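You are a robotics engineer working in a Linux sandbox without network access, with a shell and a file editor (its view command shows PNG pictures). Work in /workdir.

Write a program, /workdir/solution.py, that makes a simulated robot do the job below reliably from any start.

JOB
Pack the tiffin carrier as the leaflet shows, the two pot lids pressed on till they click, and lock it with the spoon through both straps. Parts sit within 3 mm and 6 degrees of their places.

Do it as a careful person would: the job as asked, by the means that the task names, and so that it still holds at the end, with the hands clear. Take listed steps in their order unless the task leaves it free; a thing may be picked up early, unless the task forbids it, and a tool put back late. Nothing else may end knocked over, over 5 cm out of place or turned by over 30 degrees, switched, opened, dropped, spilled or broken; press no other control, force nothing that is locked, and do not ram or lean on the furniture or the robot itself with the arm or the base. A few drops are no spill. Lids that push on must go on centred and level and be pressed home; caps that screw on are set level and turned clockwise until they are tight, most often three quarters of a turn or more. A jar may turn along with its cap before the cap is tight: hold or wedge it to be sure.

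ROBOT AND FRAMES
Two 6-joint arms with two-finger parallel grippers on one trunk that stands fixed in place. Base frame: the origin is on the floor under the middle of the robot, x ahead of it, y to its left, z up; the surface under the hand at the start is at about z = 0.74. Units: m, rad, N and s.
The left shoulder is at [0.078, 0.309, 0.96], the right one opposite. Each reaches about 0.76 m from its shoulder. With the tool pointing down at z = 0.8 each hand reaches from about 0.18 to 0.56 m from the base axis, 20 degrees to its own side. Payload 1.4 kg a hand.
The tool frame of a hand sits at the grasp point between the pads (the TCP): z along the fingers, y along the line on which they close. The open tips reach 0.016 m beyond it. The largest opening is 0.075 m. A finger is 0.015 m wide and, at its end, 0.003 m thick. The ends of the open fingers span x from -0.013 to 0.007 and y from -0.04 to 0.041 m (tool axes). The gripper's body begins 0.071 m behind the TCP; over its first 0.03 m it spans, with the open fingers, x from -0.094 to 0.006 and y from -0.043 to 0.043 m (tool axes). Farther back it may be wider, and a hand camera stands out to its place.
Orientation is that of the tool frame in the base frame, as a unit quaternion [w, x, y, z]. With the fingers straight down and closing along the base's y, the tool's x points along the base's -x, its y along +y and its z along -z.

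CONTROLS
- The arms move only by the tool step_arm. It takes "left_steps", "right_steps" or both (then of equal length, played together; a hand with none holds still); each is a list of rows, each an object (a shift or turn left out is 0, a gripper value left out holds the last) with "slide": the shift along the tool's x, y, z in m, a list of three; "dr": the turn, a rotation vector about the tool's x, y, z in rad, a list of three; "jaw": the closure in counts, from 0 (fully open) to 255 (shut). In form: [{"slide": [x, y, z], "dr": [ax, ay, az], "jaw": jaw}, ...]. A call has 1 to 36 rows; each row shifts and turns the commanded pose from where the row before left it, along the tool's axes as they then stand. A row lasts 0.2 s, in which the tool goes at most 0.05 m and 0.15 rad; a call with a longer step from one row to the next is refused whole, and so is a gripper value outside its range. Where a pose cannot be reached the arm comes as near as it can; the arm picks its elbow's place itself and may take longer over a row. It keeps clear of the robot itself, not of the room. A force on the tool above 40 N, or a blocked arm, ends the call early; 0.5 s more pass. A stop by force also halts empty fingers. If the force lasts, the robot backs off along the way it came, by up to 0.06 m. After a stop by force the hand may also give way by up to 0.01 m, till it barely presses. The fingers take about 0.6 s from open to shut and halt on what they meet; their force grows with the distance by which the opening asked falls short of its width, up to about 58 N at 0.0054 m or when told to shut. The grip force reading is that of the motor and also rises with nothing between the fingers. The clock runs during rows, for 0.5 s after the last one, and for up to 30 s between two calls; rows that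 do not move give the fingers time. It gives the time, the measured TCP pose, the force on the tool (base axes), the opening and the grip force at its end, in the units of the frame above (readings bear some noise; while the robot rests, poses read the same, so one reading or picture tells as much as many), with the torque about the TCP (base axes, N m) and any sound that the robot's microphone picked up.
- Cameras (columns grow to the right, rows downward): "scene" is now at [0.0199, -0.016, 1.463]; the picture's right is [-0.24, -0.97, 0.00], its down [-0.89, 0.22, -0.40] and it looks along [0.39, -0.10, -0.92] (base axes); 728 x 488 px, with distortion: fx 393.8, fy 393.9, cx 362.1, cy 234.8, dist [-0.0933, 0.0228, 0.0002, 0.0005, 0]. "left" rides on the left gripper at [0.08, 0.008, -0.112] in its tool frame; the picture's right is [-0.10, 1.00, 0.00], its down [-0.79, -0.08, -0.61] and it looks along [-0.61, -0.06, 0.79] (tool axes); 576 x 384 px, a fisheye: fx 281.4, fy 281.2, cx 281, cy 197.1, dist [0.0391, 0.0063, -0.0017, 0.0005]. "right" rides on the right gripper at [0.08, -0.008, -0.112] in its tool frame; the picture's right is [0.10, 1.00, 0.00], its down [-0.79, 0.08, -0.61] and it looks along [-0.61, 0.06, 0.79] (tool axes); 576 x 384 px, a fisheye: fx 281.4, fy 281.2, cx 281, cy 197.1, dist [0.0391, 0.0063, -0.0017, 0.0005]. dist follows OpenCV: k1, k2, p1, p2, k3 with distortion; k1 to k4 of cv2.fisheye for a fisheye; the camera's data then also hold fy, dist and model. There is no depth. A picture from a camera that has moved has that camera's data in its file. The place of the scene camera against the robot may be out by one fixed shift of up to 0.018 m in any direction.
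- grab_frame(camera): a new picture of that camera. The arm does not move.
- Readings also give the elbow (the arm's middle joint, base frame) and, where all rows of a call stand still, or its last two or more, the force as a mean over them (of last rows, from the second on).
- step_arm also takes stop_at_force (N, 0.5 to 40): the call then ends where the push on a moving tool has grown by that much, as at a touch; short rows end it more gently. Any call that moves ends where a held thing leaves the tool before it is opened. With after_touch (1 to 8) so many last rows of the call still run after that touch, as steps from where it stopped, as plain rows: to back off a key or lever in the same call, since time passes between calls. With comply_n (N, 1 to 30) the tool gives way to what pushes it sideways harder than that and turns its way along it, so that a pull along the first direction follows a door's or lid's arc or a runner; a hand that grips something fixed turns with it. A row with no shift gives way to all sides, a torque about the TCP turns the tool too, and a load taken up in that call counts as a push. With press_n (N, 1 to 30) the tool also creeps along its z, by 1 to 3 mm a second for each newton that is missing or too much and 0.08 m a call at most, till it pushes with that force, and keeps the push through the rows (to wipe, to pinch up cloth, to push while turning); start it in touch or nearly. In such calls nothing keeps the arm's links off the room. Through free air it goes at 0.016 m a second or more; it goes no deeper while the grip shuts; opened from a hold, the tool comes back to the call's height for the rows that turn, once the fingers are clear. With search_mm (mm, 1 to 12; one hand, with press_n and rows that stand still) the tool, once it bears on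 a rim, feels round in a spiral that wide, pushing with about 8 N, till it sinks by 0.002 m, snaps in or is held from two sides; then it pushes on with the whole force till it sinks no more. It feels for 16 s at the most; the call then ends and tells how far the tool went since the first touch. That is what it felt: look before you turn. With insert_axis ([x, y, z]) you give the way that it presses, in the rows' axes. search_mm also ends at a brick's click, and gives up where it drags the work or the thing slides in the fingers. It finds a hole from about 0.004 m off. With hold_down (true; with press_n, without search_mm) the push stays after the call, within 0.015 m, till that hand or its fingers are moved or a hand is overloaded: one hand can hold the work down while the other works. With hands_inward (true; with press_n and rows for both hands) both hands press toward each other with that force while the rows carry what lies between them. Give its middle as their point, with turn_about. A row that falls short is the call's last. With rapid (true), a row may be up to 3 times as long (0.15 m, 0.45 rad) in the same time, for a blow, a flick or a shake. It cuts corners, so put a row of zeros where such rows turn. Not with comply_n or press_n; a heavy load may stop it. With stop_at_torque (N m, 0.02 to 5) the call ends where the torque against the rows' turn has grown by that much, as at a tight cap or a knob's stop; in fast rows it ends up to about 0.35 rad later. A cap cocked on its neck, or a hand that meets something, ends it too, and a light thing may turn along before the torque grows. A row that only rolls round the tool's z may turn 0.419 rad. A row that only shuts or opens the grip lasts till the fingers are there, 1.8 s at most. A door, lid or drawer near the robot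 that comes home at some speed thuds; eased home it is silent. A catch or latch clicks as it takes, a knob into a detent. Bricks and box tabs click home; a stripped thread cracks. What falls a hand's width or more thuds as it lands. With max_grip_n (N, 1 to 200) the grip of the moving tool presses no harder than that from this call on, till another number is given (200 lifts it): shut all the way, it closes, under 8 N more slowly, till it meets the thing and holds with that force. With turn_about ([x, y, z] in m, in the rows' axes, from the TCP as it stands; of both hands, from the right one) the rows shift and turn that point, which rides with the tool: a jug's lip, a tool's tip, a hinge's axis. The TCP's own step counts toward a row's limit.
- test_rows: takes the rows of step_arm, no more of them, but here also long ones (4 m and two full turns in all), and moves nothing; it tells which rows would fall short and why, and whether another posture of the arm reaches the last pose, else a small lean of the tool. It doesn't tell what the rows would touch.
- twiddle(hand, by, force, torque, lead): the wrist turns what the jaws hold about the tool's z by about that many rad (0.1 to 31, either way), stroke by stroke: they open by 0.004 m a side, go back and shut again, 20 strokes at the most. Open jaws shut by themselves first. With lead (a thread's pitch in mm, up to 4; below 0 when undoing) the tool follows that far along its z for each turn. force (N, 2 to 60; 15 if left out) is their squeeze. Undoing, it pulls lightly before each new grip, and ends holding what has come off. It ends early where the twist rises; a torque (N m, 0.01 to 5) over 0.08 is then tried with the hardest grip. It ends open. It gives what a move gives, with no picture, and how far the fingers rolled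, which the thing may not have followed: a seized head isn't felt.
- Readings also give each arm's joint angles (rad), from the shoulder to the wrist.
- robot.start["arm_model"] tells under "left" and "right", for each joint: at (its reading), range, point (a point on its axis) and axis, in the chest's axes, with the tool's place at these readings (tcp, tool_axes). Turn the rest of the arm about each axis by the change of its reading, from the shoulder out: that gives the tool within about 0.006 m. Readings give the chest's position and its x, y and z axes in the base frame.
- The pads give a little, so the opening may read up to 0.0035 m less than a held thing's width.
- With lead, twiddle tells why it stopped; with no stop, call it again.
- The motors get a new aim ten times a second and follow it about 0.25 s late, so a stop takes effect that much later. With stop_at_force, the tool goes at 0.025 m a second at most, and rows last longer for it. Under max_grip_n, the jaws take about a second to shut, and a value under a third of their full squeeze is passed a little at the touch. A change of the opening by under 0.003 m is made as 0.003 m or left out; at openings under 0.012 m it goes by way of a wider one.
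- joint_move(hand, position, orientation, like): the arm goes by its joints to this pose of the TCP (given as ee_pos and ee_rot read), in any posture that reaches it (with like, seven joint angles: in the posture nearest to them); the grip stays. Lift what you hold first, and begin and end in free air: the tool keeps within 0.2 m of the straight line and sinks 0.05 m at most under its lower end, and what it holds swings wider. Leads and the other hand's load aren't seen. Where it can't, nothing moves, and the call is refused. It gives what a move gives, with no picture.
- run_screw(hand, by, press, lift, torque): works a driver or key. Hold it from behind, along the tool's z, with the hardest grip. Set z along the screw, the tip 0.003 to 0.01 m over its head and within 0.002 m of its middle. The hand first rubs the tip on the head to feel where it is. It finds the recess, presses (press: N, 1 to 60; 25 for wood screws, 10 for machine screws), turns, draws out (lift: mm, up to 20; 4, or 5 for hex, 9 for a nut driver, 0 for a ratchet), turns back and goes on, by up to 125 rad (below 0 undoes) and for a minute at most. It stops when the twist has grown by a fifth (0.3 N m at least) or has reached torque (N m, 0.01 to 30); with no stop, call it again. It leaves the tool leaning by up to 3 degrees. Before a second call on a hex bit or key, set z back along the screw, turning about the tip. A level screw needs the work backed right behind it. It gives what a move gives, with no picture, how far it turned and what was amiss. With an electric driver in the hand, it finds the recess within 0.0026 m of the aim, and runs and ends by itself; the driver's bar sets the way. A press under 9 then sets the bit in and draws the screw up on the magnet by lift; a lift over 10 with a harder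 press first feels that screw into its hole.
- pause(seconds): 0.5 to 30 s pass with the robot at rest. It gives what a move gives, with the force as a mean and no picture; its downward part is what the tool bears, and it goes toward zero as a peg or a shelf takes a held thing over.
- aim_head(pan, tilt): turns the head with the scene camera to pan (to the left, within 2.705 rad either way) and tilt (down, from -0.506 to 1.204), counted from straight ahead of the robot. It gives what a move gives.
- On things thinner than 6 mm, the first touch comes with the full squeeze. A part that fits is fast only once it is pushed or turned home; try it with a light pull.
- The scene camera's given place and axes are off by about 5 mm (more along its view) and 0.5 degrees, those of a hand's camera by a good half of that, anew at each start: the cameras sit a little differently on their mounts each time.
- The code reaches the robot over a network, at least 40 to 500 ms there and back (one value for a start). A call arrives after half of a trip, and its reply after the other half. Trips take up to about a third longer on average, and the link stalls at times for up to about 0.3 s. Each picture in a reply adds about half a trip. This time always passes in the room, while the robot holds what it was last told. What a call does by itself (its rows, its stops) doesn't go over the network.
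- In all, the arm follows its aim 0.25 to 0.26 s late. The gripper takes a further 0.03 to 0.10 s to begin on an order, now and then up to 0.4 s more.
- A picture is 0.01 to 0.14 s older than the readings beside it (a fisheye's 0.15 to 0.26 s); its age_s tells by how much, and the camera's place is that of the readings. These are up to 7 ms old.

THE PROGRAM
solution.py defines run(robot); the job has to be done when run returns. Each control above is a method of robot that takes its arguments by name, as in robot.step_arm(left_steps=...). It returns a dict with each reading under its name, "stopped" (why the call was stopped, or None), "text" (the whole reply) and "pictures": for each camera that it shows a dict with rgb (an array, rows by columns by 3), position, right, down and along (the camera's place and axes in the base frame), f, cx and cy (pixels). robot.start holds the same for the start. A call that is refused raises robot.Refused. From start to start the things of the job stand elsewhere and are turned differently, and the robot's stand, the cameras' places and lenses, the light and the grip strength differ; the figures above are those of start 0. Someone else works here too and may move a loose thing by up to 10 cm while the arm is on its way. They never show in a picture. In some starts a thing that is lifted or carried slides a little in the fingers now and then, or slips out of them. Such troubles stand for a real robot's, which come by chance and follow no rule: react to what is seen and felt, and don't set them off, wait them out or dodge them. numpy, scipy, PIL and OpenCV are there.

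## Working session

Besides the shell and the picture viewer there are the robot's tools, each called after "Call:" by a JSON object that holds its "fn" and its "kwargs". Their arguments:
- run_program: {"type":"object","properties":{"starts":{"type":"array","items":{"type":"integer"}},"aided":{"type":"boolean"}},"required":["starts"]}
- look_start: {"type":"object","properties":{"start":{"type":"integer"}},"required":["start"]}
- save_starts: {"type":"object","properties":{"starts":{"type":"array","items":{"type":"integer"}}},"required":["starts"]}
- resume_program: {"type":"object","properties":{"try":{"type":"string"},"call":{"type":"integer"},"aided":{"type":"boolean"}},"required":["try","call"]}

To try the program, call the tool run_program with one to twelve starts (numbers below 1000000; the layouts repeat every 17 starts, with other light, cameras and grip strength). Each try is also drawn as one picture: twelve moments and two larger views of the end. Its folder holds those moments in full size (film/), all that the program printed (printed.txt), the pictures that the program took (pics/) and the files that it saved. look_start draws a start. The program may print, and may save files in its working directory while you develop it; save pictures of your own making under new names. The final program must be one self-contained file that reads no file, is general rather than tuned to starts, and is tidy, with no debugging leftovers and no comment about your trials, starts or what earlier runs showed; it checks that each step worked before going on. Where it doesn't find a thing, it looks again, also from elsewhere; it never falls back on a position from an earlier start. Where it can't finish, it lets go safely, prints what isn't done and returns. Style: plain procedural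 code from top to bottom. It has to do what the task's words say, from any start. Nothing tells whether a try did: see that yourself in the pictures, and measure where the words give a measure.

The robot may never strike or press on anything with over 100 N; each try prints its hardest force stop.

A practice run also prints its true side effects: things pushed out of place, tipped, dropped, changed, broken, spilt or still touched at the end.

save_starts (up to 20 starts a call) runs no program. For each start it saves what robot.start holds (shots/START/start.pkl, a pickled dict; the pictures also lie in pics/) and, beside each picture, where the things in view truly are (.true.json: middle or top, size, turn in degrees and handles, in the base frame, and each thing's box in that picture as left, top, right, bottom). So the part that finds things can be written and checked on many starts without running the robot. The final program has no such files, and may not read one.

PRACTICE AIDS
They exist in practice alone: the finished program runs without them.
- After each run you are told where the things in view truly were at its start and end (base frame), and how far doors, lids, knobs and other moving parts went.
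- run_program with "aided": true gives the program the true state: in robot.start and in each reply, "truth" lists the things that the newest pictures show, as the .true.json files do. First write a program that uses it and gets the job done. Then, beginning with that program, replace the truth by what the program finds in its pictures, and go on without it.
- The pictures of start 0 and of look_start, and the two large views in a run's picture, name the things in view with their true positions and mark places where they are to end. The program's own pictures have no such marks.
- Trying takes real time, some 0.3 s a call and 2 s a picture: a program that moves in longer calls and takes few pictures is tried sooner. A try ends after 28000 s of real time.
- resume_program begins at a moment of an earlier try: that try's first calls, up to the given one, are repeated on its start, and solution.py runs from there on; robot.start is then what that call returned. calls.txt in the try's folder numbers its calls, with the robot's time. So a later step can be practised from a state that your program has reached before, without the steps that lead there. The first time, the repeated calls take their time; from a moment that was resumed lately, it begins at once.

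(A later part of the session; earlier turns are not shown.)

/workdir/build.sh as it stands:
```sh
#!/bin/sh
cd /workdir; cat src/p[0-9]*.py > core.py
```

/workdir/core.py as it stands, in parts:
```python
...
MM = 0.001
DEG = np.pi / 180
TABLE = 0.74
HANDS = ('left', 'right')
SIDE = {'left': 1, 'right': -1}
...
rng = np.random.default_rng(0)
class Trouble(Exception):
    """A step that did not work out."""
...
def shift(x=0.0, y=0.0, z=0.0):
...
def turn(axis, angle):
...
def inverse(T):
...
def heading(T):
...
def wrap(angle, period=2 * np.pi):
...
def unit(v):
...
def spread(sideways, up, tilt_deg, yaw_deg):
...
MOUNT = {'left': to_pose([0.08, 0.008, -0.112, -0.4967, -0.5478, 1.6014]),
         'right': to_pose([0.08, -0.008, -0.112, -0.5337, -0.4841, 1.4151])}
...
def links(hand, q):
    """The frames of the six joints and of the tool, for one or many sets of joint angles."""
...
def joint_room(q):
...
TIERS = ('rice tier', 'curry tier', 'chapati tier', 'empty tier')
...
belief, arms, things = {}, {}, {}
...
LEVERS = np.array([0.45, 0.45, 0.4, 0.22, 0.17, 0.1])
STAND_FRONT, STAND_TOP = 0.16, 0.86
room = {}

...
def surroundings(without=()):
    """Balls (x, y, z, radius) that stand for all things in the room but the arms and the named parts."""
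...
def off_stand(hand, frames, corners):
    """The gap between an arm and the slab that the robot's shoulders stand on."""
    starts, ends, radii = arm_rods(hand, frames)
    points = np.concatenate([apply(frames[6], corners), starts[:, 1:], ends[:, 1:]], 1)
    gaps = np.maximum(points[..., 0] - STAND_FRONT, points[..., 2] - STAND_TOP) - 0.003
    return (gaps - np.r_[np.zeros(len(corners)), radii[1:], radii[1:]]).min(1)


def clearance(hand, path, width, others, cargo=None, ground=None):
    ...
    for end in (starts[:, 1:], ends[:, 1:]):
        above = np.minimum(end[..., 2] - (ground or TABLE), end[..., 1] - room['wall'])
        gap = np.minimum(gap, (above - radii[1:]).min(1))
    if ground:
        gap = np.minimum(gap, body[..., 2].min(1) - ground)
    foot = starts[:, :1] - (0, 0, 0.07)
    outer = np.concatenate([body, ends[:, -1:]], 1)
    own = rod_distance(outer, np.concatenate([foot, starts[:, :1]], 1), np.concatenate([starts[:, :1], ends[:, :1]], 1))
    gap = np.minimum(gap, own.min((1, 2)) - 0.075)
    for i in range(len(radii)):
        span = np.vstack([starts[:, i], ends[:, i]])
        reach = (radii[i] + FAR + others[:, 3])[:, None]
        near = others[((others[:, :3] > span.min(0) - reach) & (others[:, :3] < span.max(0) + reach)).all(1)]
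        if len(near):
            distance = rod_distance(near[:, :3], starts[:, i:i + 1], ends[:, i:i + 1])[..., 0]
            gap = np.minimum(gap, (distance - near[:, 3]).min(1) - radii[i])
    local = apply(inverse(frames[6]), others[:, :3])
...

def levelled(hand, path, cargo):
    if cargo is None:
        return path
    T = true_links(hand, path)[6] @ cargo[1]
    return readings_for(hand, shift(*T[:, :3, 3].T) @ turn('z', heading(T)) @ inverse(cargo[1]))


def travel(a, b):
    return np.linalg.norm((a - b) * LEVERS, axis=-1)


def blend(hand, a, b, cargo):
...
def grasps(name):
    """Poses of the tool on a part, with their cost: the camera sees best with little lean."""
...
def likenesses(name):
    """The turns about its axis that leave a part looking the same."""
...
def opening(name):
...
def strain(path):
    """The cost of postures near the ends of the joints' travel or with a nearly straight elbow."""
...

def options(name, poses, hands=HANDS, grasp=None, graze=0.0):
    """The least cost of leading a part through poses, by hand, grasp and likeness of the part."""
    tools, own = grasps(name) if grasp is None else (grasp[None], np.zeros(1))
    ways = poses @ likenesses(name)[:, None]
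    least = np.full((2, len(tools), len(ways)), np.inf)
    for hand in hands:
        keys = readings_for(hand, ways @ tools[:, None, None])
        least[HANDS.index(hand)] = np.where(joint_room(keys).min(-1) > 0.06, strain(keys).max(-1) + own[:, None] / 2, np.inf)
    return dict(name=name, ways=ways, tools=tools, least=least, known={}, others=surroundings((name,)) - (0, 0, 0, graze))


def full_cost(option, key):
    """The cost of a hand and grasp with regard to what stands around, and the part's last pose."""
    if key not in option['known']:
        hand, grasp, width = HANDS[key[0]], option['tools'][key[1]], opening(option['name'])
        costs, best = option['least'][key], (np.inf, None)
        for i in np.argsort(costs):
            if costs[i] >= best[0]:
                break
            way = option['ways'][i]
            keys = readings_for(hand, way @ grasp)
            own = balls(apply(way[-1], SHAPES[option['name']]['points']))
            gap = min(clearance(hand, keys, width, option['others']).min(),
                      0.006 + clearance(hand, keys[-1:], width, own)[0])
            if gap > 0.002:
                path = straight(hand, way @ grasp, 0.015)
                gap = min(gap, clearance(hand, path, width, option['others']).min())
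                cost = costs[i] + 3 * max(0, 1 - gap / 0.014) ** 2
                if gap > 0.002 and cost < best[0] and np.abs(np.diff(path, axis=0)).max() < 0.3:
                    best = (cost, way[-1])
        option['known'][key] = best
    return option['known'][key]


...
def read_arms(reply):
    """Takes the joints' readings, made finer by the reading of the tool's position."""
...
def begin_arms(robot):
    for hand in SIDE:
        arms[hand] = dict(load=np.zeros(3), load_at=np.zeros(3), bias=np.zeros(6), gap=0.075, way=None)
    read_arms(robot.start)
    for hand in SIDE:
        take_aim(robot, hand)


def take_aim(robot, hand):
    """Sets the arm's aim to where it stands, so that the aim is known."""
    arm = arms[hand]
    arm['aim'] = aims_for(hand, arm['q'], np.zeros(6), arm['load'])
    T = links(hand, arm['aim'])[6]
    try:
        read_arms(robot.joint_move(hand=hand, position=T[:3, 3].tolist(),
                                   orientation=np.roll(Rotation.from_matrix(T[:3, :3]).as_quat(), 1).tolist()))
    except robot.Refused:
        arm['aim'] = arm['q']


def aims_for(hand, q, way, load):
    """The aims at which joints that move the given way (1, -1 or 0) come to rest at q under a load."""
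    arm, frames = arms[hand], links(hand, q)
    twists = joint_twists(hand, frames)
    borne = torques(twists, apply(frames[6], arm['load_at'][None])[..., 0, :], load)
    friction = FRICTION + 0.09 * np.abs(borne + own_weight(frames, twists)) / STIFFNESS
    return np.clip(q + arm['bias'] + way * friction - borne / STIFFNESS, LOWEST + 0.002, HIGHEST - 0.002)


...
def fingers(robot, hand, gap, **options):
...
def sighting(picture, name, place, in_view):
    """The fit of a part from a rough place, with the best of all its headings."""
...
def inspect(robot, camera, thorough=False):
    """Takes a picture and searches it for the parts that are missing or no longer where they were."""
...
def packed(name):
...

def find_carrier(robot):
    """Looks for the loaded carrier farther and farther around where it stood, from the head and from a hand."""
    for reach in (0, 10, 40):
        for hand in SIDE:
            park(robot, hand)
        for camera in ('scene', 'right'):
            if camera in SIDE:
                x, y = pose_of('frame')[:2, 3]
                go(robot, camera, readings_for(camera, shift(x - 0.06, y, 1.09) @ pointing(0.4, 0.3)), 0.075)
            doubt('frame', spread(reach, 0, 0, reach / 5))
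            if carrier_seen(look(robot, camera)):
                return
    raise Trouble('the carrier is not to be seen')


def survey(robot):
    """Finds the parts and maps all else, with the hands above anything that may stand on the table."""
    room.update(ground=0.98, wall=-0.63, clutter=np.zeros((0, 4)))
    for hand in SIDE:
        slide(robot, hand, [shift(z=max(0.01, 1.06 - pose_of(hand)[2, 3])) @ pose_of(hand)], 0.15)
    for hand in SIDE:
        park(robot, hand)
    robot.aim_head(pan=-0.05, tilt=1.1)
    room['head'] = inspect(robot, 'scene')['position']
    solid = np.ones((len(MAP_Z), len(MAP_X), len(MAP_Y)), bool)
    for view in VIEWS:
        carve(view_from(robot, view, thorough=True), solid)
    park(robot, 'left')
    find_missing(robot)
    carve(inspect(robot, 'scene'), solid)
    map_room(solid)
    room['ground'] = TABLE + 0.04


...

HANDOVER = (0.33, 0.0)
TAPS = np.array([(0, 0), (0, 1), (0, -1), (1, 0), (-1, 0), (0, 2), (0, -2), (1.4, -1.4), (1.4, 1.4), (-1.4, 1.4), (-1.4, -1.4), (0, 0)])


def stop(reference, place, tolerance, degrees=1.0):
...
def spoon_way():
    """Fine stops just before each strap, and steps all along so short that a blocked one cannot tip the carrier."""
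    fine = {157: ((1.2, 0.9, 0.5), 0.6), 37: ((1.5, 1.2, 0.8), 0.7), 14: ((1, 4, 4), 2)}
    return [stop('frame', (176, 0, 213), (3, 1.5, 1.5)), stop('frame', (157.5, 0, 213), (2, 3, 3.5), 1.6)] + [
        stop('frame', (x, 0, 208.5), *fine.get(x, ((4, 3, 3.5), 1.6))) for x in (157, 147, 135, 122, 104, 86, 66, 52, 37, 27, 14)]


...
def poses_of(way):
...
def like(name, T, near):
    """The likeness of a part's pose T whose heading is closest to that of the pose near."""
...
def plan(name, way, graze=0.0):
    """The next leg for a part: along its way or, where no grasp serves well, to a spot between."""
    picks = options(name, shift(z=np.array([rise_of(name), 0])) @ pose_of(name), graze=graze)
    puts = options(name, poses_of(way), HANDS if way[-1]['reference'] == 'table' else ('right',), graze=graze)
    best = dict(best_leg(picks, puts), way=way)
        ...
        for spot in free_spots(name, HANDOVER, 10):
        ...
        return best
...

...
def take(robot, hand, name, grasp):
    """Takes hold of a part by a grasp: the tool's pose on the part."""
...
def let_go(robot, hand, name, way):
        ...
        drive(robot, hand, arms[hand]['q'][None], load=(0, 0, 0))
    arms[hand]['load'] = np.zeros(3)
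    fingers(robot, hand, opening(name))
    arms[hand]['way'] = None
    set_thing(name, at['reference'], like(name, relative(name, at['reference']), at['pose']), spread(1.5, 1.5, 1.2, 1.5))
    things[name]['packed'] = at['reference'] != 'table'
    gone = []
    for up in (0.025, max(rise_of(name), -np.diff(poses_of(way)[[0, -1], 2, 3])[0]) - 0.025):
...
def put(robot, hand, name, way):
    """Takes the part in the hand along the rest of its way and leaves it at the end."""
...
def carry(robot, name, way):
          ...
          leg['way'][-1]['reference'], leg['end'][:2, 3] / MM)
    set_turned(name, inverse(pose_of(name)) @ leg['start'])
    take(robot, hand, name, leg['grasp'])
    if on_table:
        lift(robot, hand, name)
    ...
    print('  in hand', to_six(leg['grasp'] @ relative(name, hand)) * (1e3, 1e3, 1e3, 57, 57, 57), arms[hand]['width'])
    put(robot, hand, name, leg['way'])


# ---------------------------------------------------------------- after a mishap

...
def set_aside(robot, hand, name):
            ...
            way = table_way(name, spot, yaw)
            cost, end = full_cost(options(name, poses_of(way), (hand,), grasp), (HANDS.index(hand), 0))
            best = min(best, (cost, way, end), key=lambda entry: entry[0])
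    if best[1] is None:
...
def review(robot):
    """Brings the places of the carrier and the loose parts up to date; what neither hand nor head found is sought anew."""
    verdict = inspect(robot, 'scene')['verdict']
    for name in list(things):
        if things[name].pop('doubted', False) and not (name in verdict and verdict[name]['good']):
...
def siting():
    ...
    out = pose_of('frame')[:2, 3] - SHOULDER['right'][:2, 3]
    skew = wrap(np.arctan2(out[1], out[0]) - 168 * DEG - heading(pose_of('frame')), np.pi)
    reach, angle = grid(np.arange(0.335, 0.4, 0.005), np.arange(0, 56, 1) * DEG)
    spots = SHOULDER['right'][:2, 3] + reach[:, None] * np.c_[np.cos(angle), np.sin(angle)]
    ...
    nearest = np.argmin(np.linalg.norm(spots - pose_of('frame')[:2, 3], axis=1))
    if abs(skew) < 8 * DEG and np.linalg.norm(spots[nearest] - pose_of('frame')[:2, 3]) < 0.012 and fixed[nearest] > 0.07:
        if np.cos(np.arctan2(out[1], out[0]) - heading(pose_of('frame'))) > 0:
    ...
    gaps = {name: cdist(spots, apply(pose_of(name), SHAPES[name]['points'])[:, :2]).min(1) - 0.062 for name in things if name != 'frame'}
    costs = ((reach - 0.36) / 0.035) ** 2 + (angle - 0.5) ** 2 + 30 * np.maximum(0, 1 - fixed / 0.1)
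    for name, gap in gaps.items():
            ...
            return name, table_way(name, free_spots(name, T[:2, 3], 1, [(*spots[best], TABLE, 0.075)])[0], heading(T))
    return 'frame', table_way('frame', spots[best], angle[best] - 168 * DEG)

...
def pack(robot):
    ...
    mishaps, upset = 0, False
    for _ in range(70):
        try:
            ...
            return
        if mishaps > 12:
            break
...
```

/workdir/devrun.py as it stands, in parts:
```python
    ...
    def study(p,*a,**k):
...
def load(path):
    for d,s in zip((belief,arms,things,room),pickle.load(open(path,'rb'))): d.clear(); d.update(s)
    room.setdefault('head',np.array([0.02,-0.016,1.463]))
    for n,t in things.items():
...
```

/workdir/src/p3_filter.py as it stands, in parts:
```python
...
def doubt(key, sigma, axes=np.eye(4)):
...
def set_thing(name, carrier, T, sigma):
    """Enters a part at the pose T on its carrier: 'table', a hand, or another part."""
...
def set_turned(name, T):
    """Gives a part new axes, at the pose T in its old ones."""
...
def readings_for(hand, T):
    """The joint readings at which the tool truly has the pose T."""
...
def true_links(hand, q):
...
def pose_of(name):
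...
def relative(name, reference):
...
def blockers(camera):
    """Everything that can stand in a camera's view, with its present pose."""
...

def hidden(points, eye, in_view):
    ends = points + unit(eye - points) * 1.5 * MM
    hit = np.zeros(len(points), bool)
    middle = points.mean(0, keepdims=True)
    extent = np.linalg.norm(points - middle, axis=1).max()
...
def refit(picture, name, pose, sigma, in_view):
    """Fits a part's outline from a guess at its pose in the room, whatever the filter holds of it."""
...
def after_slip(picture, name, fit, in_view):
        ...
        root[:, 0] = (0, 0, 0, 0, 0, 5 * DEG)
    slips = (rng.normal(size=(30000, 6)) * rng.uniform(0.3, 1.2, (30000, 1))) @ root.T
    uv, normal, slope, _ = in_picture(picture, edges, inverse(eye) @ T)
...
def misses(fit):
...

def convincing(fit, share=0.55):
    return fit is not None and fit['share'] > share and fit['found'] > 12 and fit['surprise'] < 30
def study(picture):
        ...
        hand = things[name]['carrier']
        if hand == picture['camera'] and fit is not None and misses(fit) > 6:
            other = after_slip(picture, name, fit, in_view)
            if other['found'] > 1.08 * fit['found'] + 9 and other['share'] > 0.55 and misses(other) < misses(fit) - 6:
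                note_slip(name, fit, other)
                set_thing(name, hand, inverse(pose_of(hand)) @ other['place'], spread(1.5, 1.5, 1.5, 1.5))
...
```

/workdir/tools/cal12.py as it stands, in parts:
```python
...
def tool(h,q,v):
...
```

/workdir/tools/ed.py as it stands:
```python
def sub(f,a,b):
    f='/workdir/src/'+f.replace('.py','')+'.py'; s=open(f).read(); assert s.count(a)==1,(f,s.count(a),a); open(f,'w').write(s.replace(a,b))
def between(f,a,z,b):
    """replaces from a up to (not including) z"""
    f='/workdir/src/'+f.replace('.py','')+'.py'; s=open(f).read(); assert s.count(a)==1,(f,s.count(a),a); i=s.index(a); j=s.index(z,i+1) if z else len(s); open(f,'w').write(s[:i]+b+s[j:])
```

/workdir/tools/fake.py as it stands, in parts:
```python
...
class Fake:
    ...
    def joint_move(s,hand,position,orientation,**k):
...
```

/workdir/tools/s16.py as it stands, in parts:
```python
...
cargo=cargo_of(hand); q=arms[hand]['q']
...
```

View /workdir/view/a.png

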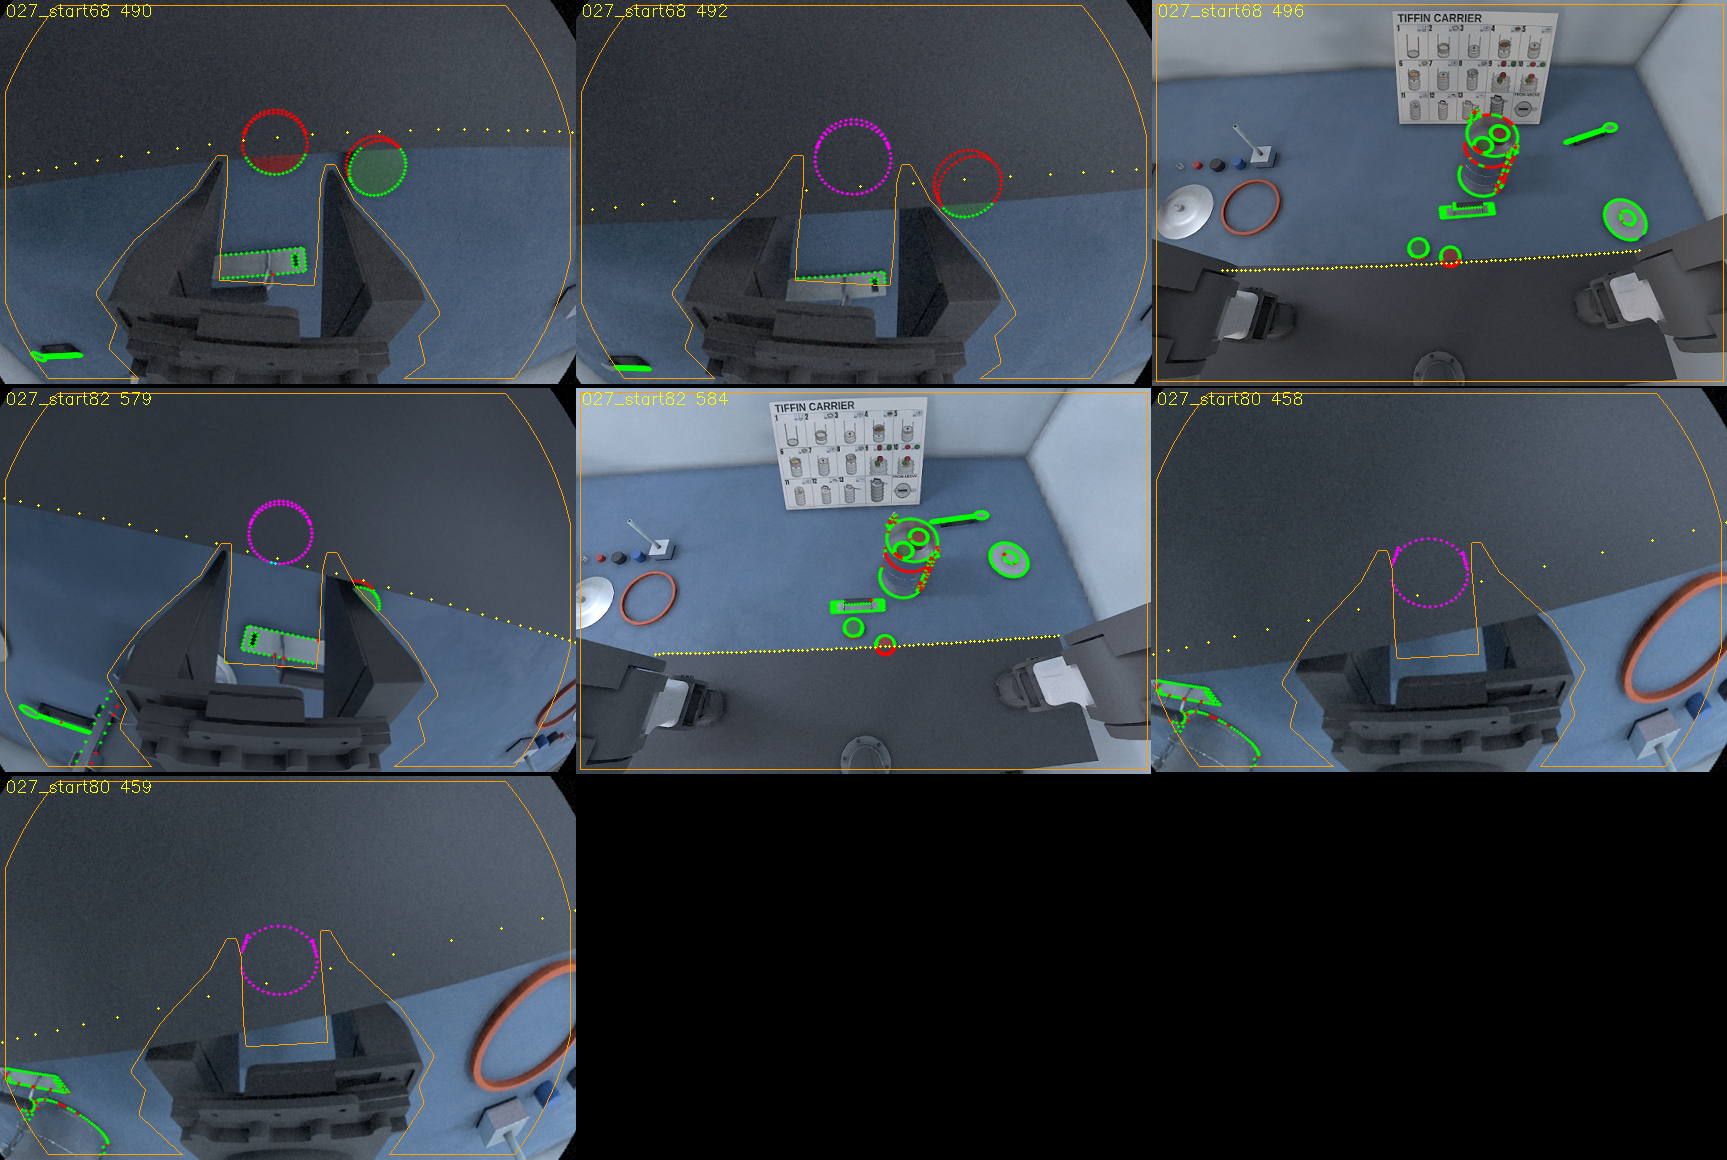

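```bash
cd /workdir/tools; python - <<'E'
from ed import *
# slab
sub('p4_plan','''STAND_FRONT, STAND_TOP = 0.16, 0.86
''','')
sub('p1_math','''TABLE = 0.74
''','''TABLE, STAND_TOP, STAND_FRONT = 0.74, 0.86, 0.16
''')
sub('p3_filter','''def hidden(points, eye, in_view):
    ends = points + unit(eye - points) * 1.5 * MM
    hit = np.zeros(len(points), bool)
''','''def behind_stand(points, eye):
    """How deep points lie in the strip that the robot's stand hides from an eye."""
    front = STAND_FRONT + 0.008
    slope = np.maximum(front - eye[..., 0], 0) / np.maximum(eye[..., 2] - STAND_TOP, 0.005)
    return np.where(points[..., 2] < STAND_TOP, front + slope * (STAND_TOP - points[..., 2]) - points[..., 0], -1)


def hidden(points, eye, in_view):
    ends = points + unit(eye - points) * 1.5 * MM
    hit = behind_stand(points, eye) > 0
''')
sub('p4_plan','''points[..., 2] - STAND_TOP) - 0.003''','''points[..., 2] - STAND_TOP) - 0.007''')
sub('p4_plan','''own.min((1, 2)) - 0.075)''','''own.min((1, 2)) - 0.064)''')
between('p4_plan','def levelled(','def travel(','''def levelled(hand, path, cargo):
    """Postures with the wrist turned so that the cargo is level."""
    if cargo is None:
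        return path
    frames = true_links(hand, path)
    T, wrist = frames[6] @ cargo[1], shift(*frames[4][:, :3, 3].T)
    righting = turn('z', heading(T)) @ inverse(T) @ shift(*T[:, :3, 3].T)
    return readings_for(hand, wrist @ righting @ inverse(wrist) @ frames[6])


''')
between('p4_plan','def options(','def full_cost(','''def options(name, poses, hands=HANDS, grasp=None, graze=0.0, shunned=()):
    """The least cost of leading a part through poses, by hand, grasp and likeness of the part.

    It is higher where the stand would hide the part from the hand's camera, and near shunned poses of the tool.
    """
    tools, own = grasps(name) if grasp is None else (grasp[None], np.zeros(1))
    ways = poses @ likenesses(name)[:, None]
    last = ways[:, -1] @ tools[:, None]
    extra = own[:, None] / 2 + sum(np.exp(-((last - T)[..., :3, :3] ** 2).sum((-2, -1)) / 0.12) for T in shunned)
    least = np.full((2, len(tools), len(ways)), np.inf)
    for hand in hands:
        keys = readings_for(hand, ways @ tools[:, None, None])
        unseen = np.clip(behind_stand(poses[-1, :3, 3], (last @ MOUNT[hand])[..., :3, 3]) / 0.05 + 0.5, 0, 1)
        least[HANDS.index(hand)] = np.where(joint_room(keys).min(-1) > 0.06, strain(keys).max(-1) + extra + 5 * unseen ** 2, np.inf)
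    return dict(name=name, ways=ways, tools=tools, least=least, known={}, others=surroundings((name,)) - (0, 0, 0, graze))


''')
sub('p7_work','''@ pose_of(name), graze=graze)''','''@ pose_of(name), graze=graze, shunned=room['tried'].get(name, ()))''')
sub('p7_work','''    set_turned(name, inverse(pose_of(name)) @ leg['start'])
    take(robot, hand, name, leg['grasp'])''','''    set_turned(name, inverse(pose_of(name)) @ leg['start'])
    room['tried'].setdefault(name, []).append(pose_of(name) @ leg['grasp'])
    take(robot, hand, name, leg['grasp'])''')
sub('p7_work','''    put(robot, hand, name, leg['way'])

''','''    put(robot, hand, name, leg['way'])
    room['tried'][name].pop()

''')
sub('p6_find','''room.update(ground=0.98, wall=-0.63, clutter=np.zeros((0, 4)))''','''room.update(ground=0.98, wall=-0.63, clutter=np.zeros((0, 4)), tried={})''')
# stops reset both aims
sub('p5_move','''    read_arms(robot.start)
    for hand in SIDE:
        take_aim(robot, hand)
''','''    read_arms(robot.start)
    take_aims(robot)
''')
between('p5_move','def take_aim(','def aims_for(','''def take_aims(robot):
    """Sets the arms' aims to where they stand, so that the aims are known; a stop resets those of both."""
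    for hand, arm in arms.items():
        arm['aim'] = aims_for(hand, arm['q'], np.zeros(6), arm['load'])
        T = links(hand, arm['aim'])[6]
        try:
            read_arms(robot.joint_move(hand=hand, position=T[:3, 3].tolist(),
                                       orientation=np.roll(Rotation.from_matrix(T[:3, :3]).as_quat(), 1).tolist()))
        except robot.Refused:
            arm['aim'] = arm['q']


''')
sub('p5_move','''            take_aim(robot, hand)
            raise Trouble(f'a move''','''            take_aims(robot)
            raise Trouble(f'a move''')
sub('p5_move','''            take_aim(robot, hand)
            raise Trouble(f'the {hand} hand was stopped''','''            take_aims(robot)
            raise Trouble(f'the {hand} hand was stopped''')
# siting, spoon way
sub('p7_work',"stop('frame', (176, 0, 213)","stop('frame', (171, 0, 213)")
sub('p7_work',"np.arctan2(out[1], out[0]) - 168 * DEG - heading","np.arctan2(out[1], out[0]) - SKEW - heading")
sub('p7_work',"angle[best] - 168 * DEG)","angle[best] - SKEW)")
sub('p7_work',"np.arange(0.335, 0.4, 0.005)","np.arange(0.36, 0.402, 0.005)")
sub('p7_work',"abs(skew) < 8 * DEG","abs(skew) < 6 * DEG")
sub('p7_work',"((reach - 0.36) / 0.035)","((reach - 0.375) / 0.03)")
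sub('p7_work',"HANDOVER = (0.33, 0.0)\n","HANDOVER = (0.33, 0.0)\nSKEW = 165 * DEG\n")
# slips
sub('p3_filter','''(rng.normal(size=(30000, 6)) * rng''','''(np.clip(rng.normal(size=(30000, 6)), -2, 2) * rng''')
sub('p3_filter','''rng.uniform(0.3, 1.2,''','''rng.uniform(0.3, 1.1,''')
sub('p3_filter','''        if hand == picture['camera'] and fit is not None and misses(fit) > 6:
''','''        if hand == picture['camera'] and fit is not None and (misses(fit) > 6 or not convincing(fit)):
''')
sub('p3_filter','''            if other['found'] > 1.08 * fit['found'] + 9 and other['share'] > 0.55 and misses(other) < misses(fit) - 6:
''','''            if outdoes(other, fit):
''')
sub('p3_filter','''def convincing(''','''def outdoes(other, fit):
    """Whether a fit from another guess is clearly better, or as good as one that had to be strained."""
    if other['share'] < 0.55 or fit['surprise'] > 30:
        return other['share'] > 0.55 and other['found'] > 0.9 * fit['found']
    return other['found'] > 1.08 * fit['found'] + 9 and misses(other) < misses(fit) - 6


def convincing(''')
# let go
sub('p7_work','''    arms[hand]['load'] = np.zeros(3)
    fingers(robot, hand, opening(name))
    arms[hand]['way'] = None
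    set_thing(name, at['reference'], like(name, relative(name, at['reference']), at['pose']), spread(1.5, 1.5, 1.2, 1.5))
''','''    arms[hand]['load'] = np.zeros(3)
    place = like(name, relative(name, at['reference']), at['pose'])
    fingers(robot, hand, opening(name))
    arms[hand]['way'] = None
    set_thing(name, at['reference'], place, spread(1.5, 1.5, 1.2, 1.5))
''')
# set aside near the present posture
sub('p7_work','''            cost, end = full_cost(options(name, poses_of(way), (hand,), grasp), (HANDS.index(hand), 0))
''','''            option = options(name, poses_of(way), (hand,), grasp)
            option['least'] += 4 * travel(readings_for(hand, option['ways'][:, 0] @ grasp), arms[hand]['q'])
            cost, end = full_cost(option, (HANDS.index(hand), 0))
''')
# heading of the carrier
sub('p6_find','''def find_carrier(robot):''','''def check_heading(picture):
    """Turns the loaded carrier in the filter, if the lugs of its top tier show better at another heading."""
    name = [tier for tier in TIERS if packed(tier)][-1]
    T, in_view = pose_of(name), blockers(picture['camera'])
    other = sighting(picture, name, T, in_view)
    if other['found'] > refit(picture, name, T, spread(1, 1, 0.3, 1), in_view)['found'] + 11:
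        angle = wrap(heading(other['place']) - heading(T), np.pi)
        print('   TURNED', round(angle / DEG))
        things['frame']['pose'] = things['frame']['pose'] @ turn('z', angle)
        doubt('frame', spread(1, 0, 0, 2))
        study(picture)


def find_carrier(robot):''')
sub('p7_work','''    verdict = inspect(robot, 'scene')['verdict']
''','''    picture = inspect(robot, 'scene')
    verdict = picture['verdict']
''')
sub('p7_work','''        find_carrier(robot)
    find_missing''','''        find_carrier(robot)
        picture = inspect(robot, 'scene')
    if packed('rice tier'):
        check_heading(picture)
    find_missing''')
sub('p7_work','for _ in range(70):','for _ in range(100):')
sub('p7_work','mishaps > 12','mishaps > 24')
E
sed -i "s/room.setdefault('head'/room.setdefault('tried',{}); room.setdefault('head'/" ../devrun.py; cd ..; ./build.sh; cd tools; cat s13.py; python s16.py 027_start79 39 right | head -12
```

```text
"""plans for all parts from a run's first checkpoint"""
import sys; sys.path.insert(0,'/workdir')
from devrun import *
for run in sys.argv[1:]:
    d=glob.glob(f'/workdir/runs/{run}*')[0]; cks=sorted(glob.glob(d+'/ck_*.pkl'),key=lambda f:(int(''.join(c for c in f.split('/')[-1] if c.isdigit()) or 0)))
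    if not cks: print(run,'no ck'); continue
    load(cks[0]); t0=time.time(); legs=0
    for h in SIDE: arms[h].update(q=PARKED)
    print(run,'L',int(d.split('start')[1])%17,'wall %.2f'%room['wall'],missing(),end=': ')
    if missing(): print(); continue
    while not packed('spoon') and legs<40:
        name,way=next_errand(); legs+=1
        try: leg=plan(name,way)
        except Trouble as e: print('FAIL',name,end=' '); set_thing(name,way[-1]['reference'],way[-1]['pose'],0.001); things[name]['packed']=True; continue
        h=leg['hand']; q=readings_for(h,shift(z=np.array([rise_of(name),0]))@leg['start']@leg['grasp']); b=(q[:,2]-CRANK).min()
        if b<0.65 or leg['cost']>4.5 or name=='spoon': print(f"{name[:3]}{name[-1]} {h[0]} c{leg['cost']:.1f} l{np.arctan2(*( (leg['grasp'][:3,:3].T@UP)[[0,2]]*-1))/DEG:.0f} r{np.arcsin(leg['grasp'][2,1])/DEG:.0f} b{b:.2f} >{leg['way'][-1]['reference'][:3]} |",end=' ',flush=True)
        at=leg['way'][-1]; set_thing(name,at['reference'],at['pose'],0.001); things[name]['packed']=at['reference']!='table'
    print(f'legs {legs} {time.time()-t0:.0f}s',flush=True)
frame right 1.562480889575573 [ 0.4 -0.1  0.7] -140.99999999999997
q [0.2 0.6 1.1 1.3 1.2 1.9] goal [ 0.7  0.2  1.7  1.3  2.  -1.5] room [0.2 0.2]
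tight [14.9 28. ]
[14.9 15.5  9.7 10.6 11.5 12.4 13.3 14.1 14.9 15.7 16.4 17.2 17.8 18.5 19.  19.5 21.8 27.9 28.3 28.6 28.9 29.1 29.3 29.5 29.6 29.6 29.7 29.7 29.6 29.5 29.4 29.3 29.1 28.9 28.6 28.3 28. ]
[ 0.2  0.2  0.1  0.1  0.  -0.  -0.1 -0.1 -0.1 -0.2 -0.2 -0.2 -0.2 -0.3 -0.3 -0.3 -0.3 -0.3 -0.3 -0.3 -0.3 -0.3 -0.3 -0.2 -0.2 -0.2 -0.2 -0.1 -0.1 -0.1 -0.   0.   0.1  0.1  0.2  0.2  0.2]
[0.1 0.1 0.1 0.1 0.1 0.1 0.1 0.1 0.1 0.1 0.1 0.1 0.1 0.1 0.1 0.1 0.1 0.1 0.1 0.1 0.1 0.1 0.1 0.1 0.1 0.1 0.1 0.1 0.1 0.1 0.1 0.1 0.1 0.1 0.1 0.1]
[[ 1.   0.1  0.   0.4]
 [-0.1  1.   0.  -0.1]
 [-0.  -0.   1.   0.8]
 [ 0.   0.   0.   1. ]] 0.4560870430859395
```

```bash
cd /workdir; ls; wc -l src/*.py core.py; cat build.sh; cat solution.py
```

```text
__pycache__
build.sh
core.py
devrun.py
lib0.py
pics
plan6.py
rec.py
resume.json
runs
shots
solution.py
src
start0
tools
view
   185 src/p1_math.py
   247 src/p2_models.py
   515 src/p3_filter.py
   265 src/p4_plan.py
   197 src/p5_move.py
   259 src/p6_find.py
   540 src/p7_work.py
  2208 core.py
  4416 total
#!/bin/sh
cd /workdir; cat src/p[0-9]*.py > core.py
import sys
sys.path.insert(0,'/workdir')
from devrun import *
def run(robot):
    out=sys.stdout; sys.stdout=open('trace.txt','w',buffering=1)
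    try:
        if robot.start['t']>0.5:
            lay=json.load(open('/workdir/resume.json'))
            q=np.array(robot.start['right_joint angles']); best=None
            for run_,call in lay:
                b,a,t,r=pickle.load(open(f'/workdir/runs/{run_}/ck_{call}.pkl','rb')); d=np.abs(np.delete(q,2)-a['right']['q']).max()
                if best is None or d<best[0]: best=(d,run_,call)
            d,run_,call=best; print('resume',best)
            load(f'/workdir/runs/{run_}/ck_{call}.pkl'); robot=hook(robot,first=call)
            try:
                c=cargo_of('right')
                if c:
                    try: C.put(robot,'right',c[0],arms['right']['way'])
                    except Trouble as e: print('Mishap',e); free_hands(robot)
                if not packed('spoon'): pack(robot)
                free_hands(robot)
            except Trouble as e: print('Mishap: gave up',e); give_up(robot)
        else:
            robot=hook(robot); C.run(robot)
        C.look(robot,'scene')
    except Exception: traceback.print_exc(file=sys.stdout)
    sys.stdout.close(); sys.stdout=out
    L=open('trace.txt').read().split('\n')
    print('\n'.join([l[:130] for l in L if l.startswith('Mishap')][:5]+[l[:100] for l in L if l.startswith(('Stopped','The carrier'))]+[l[:100] for l in L[-2:]]))
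```

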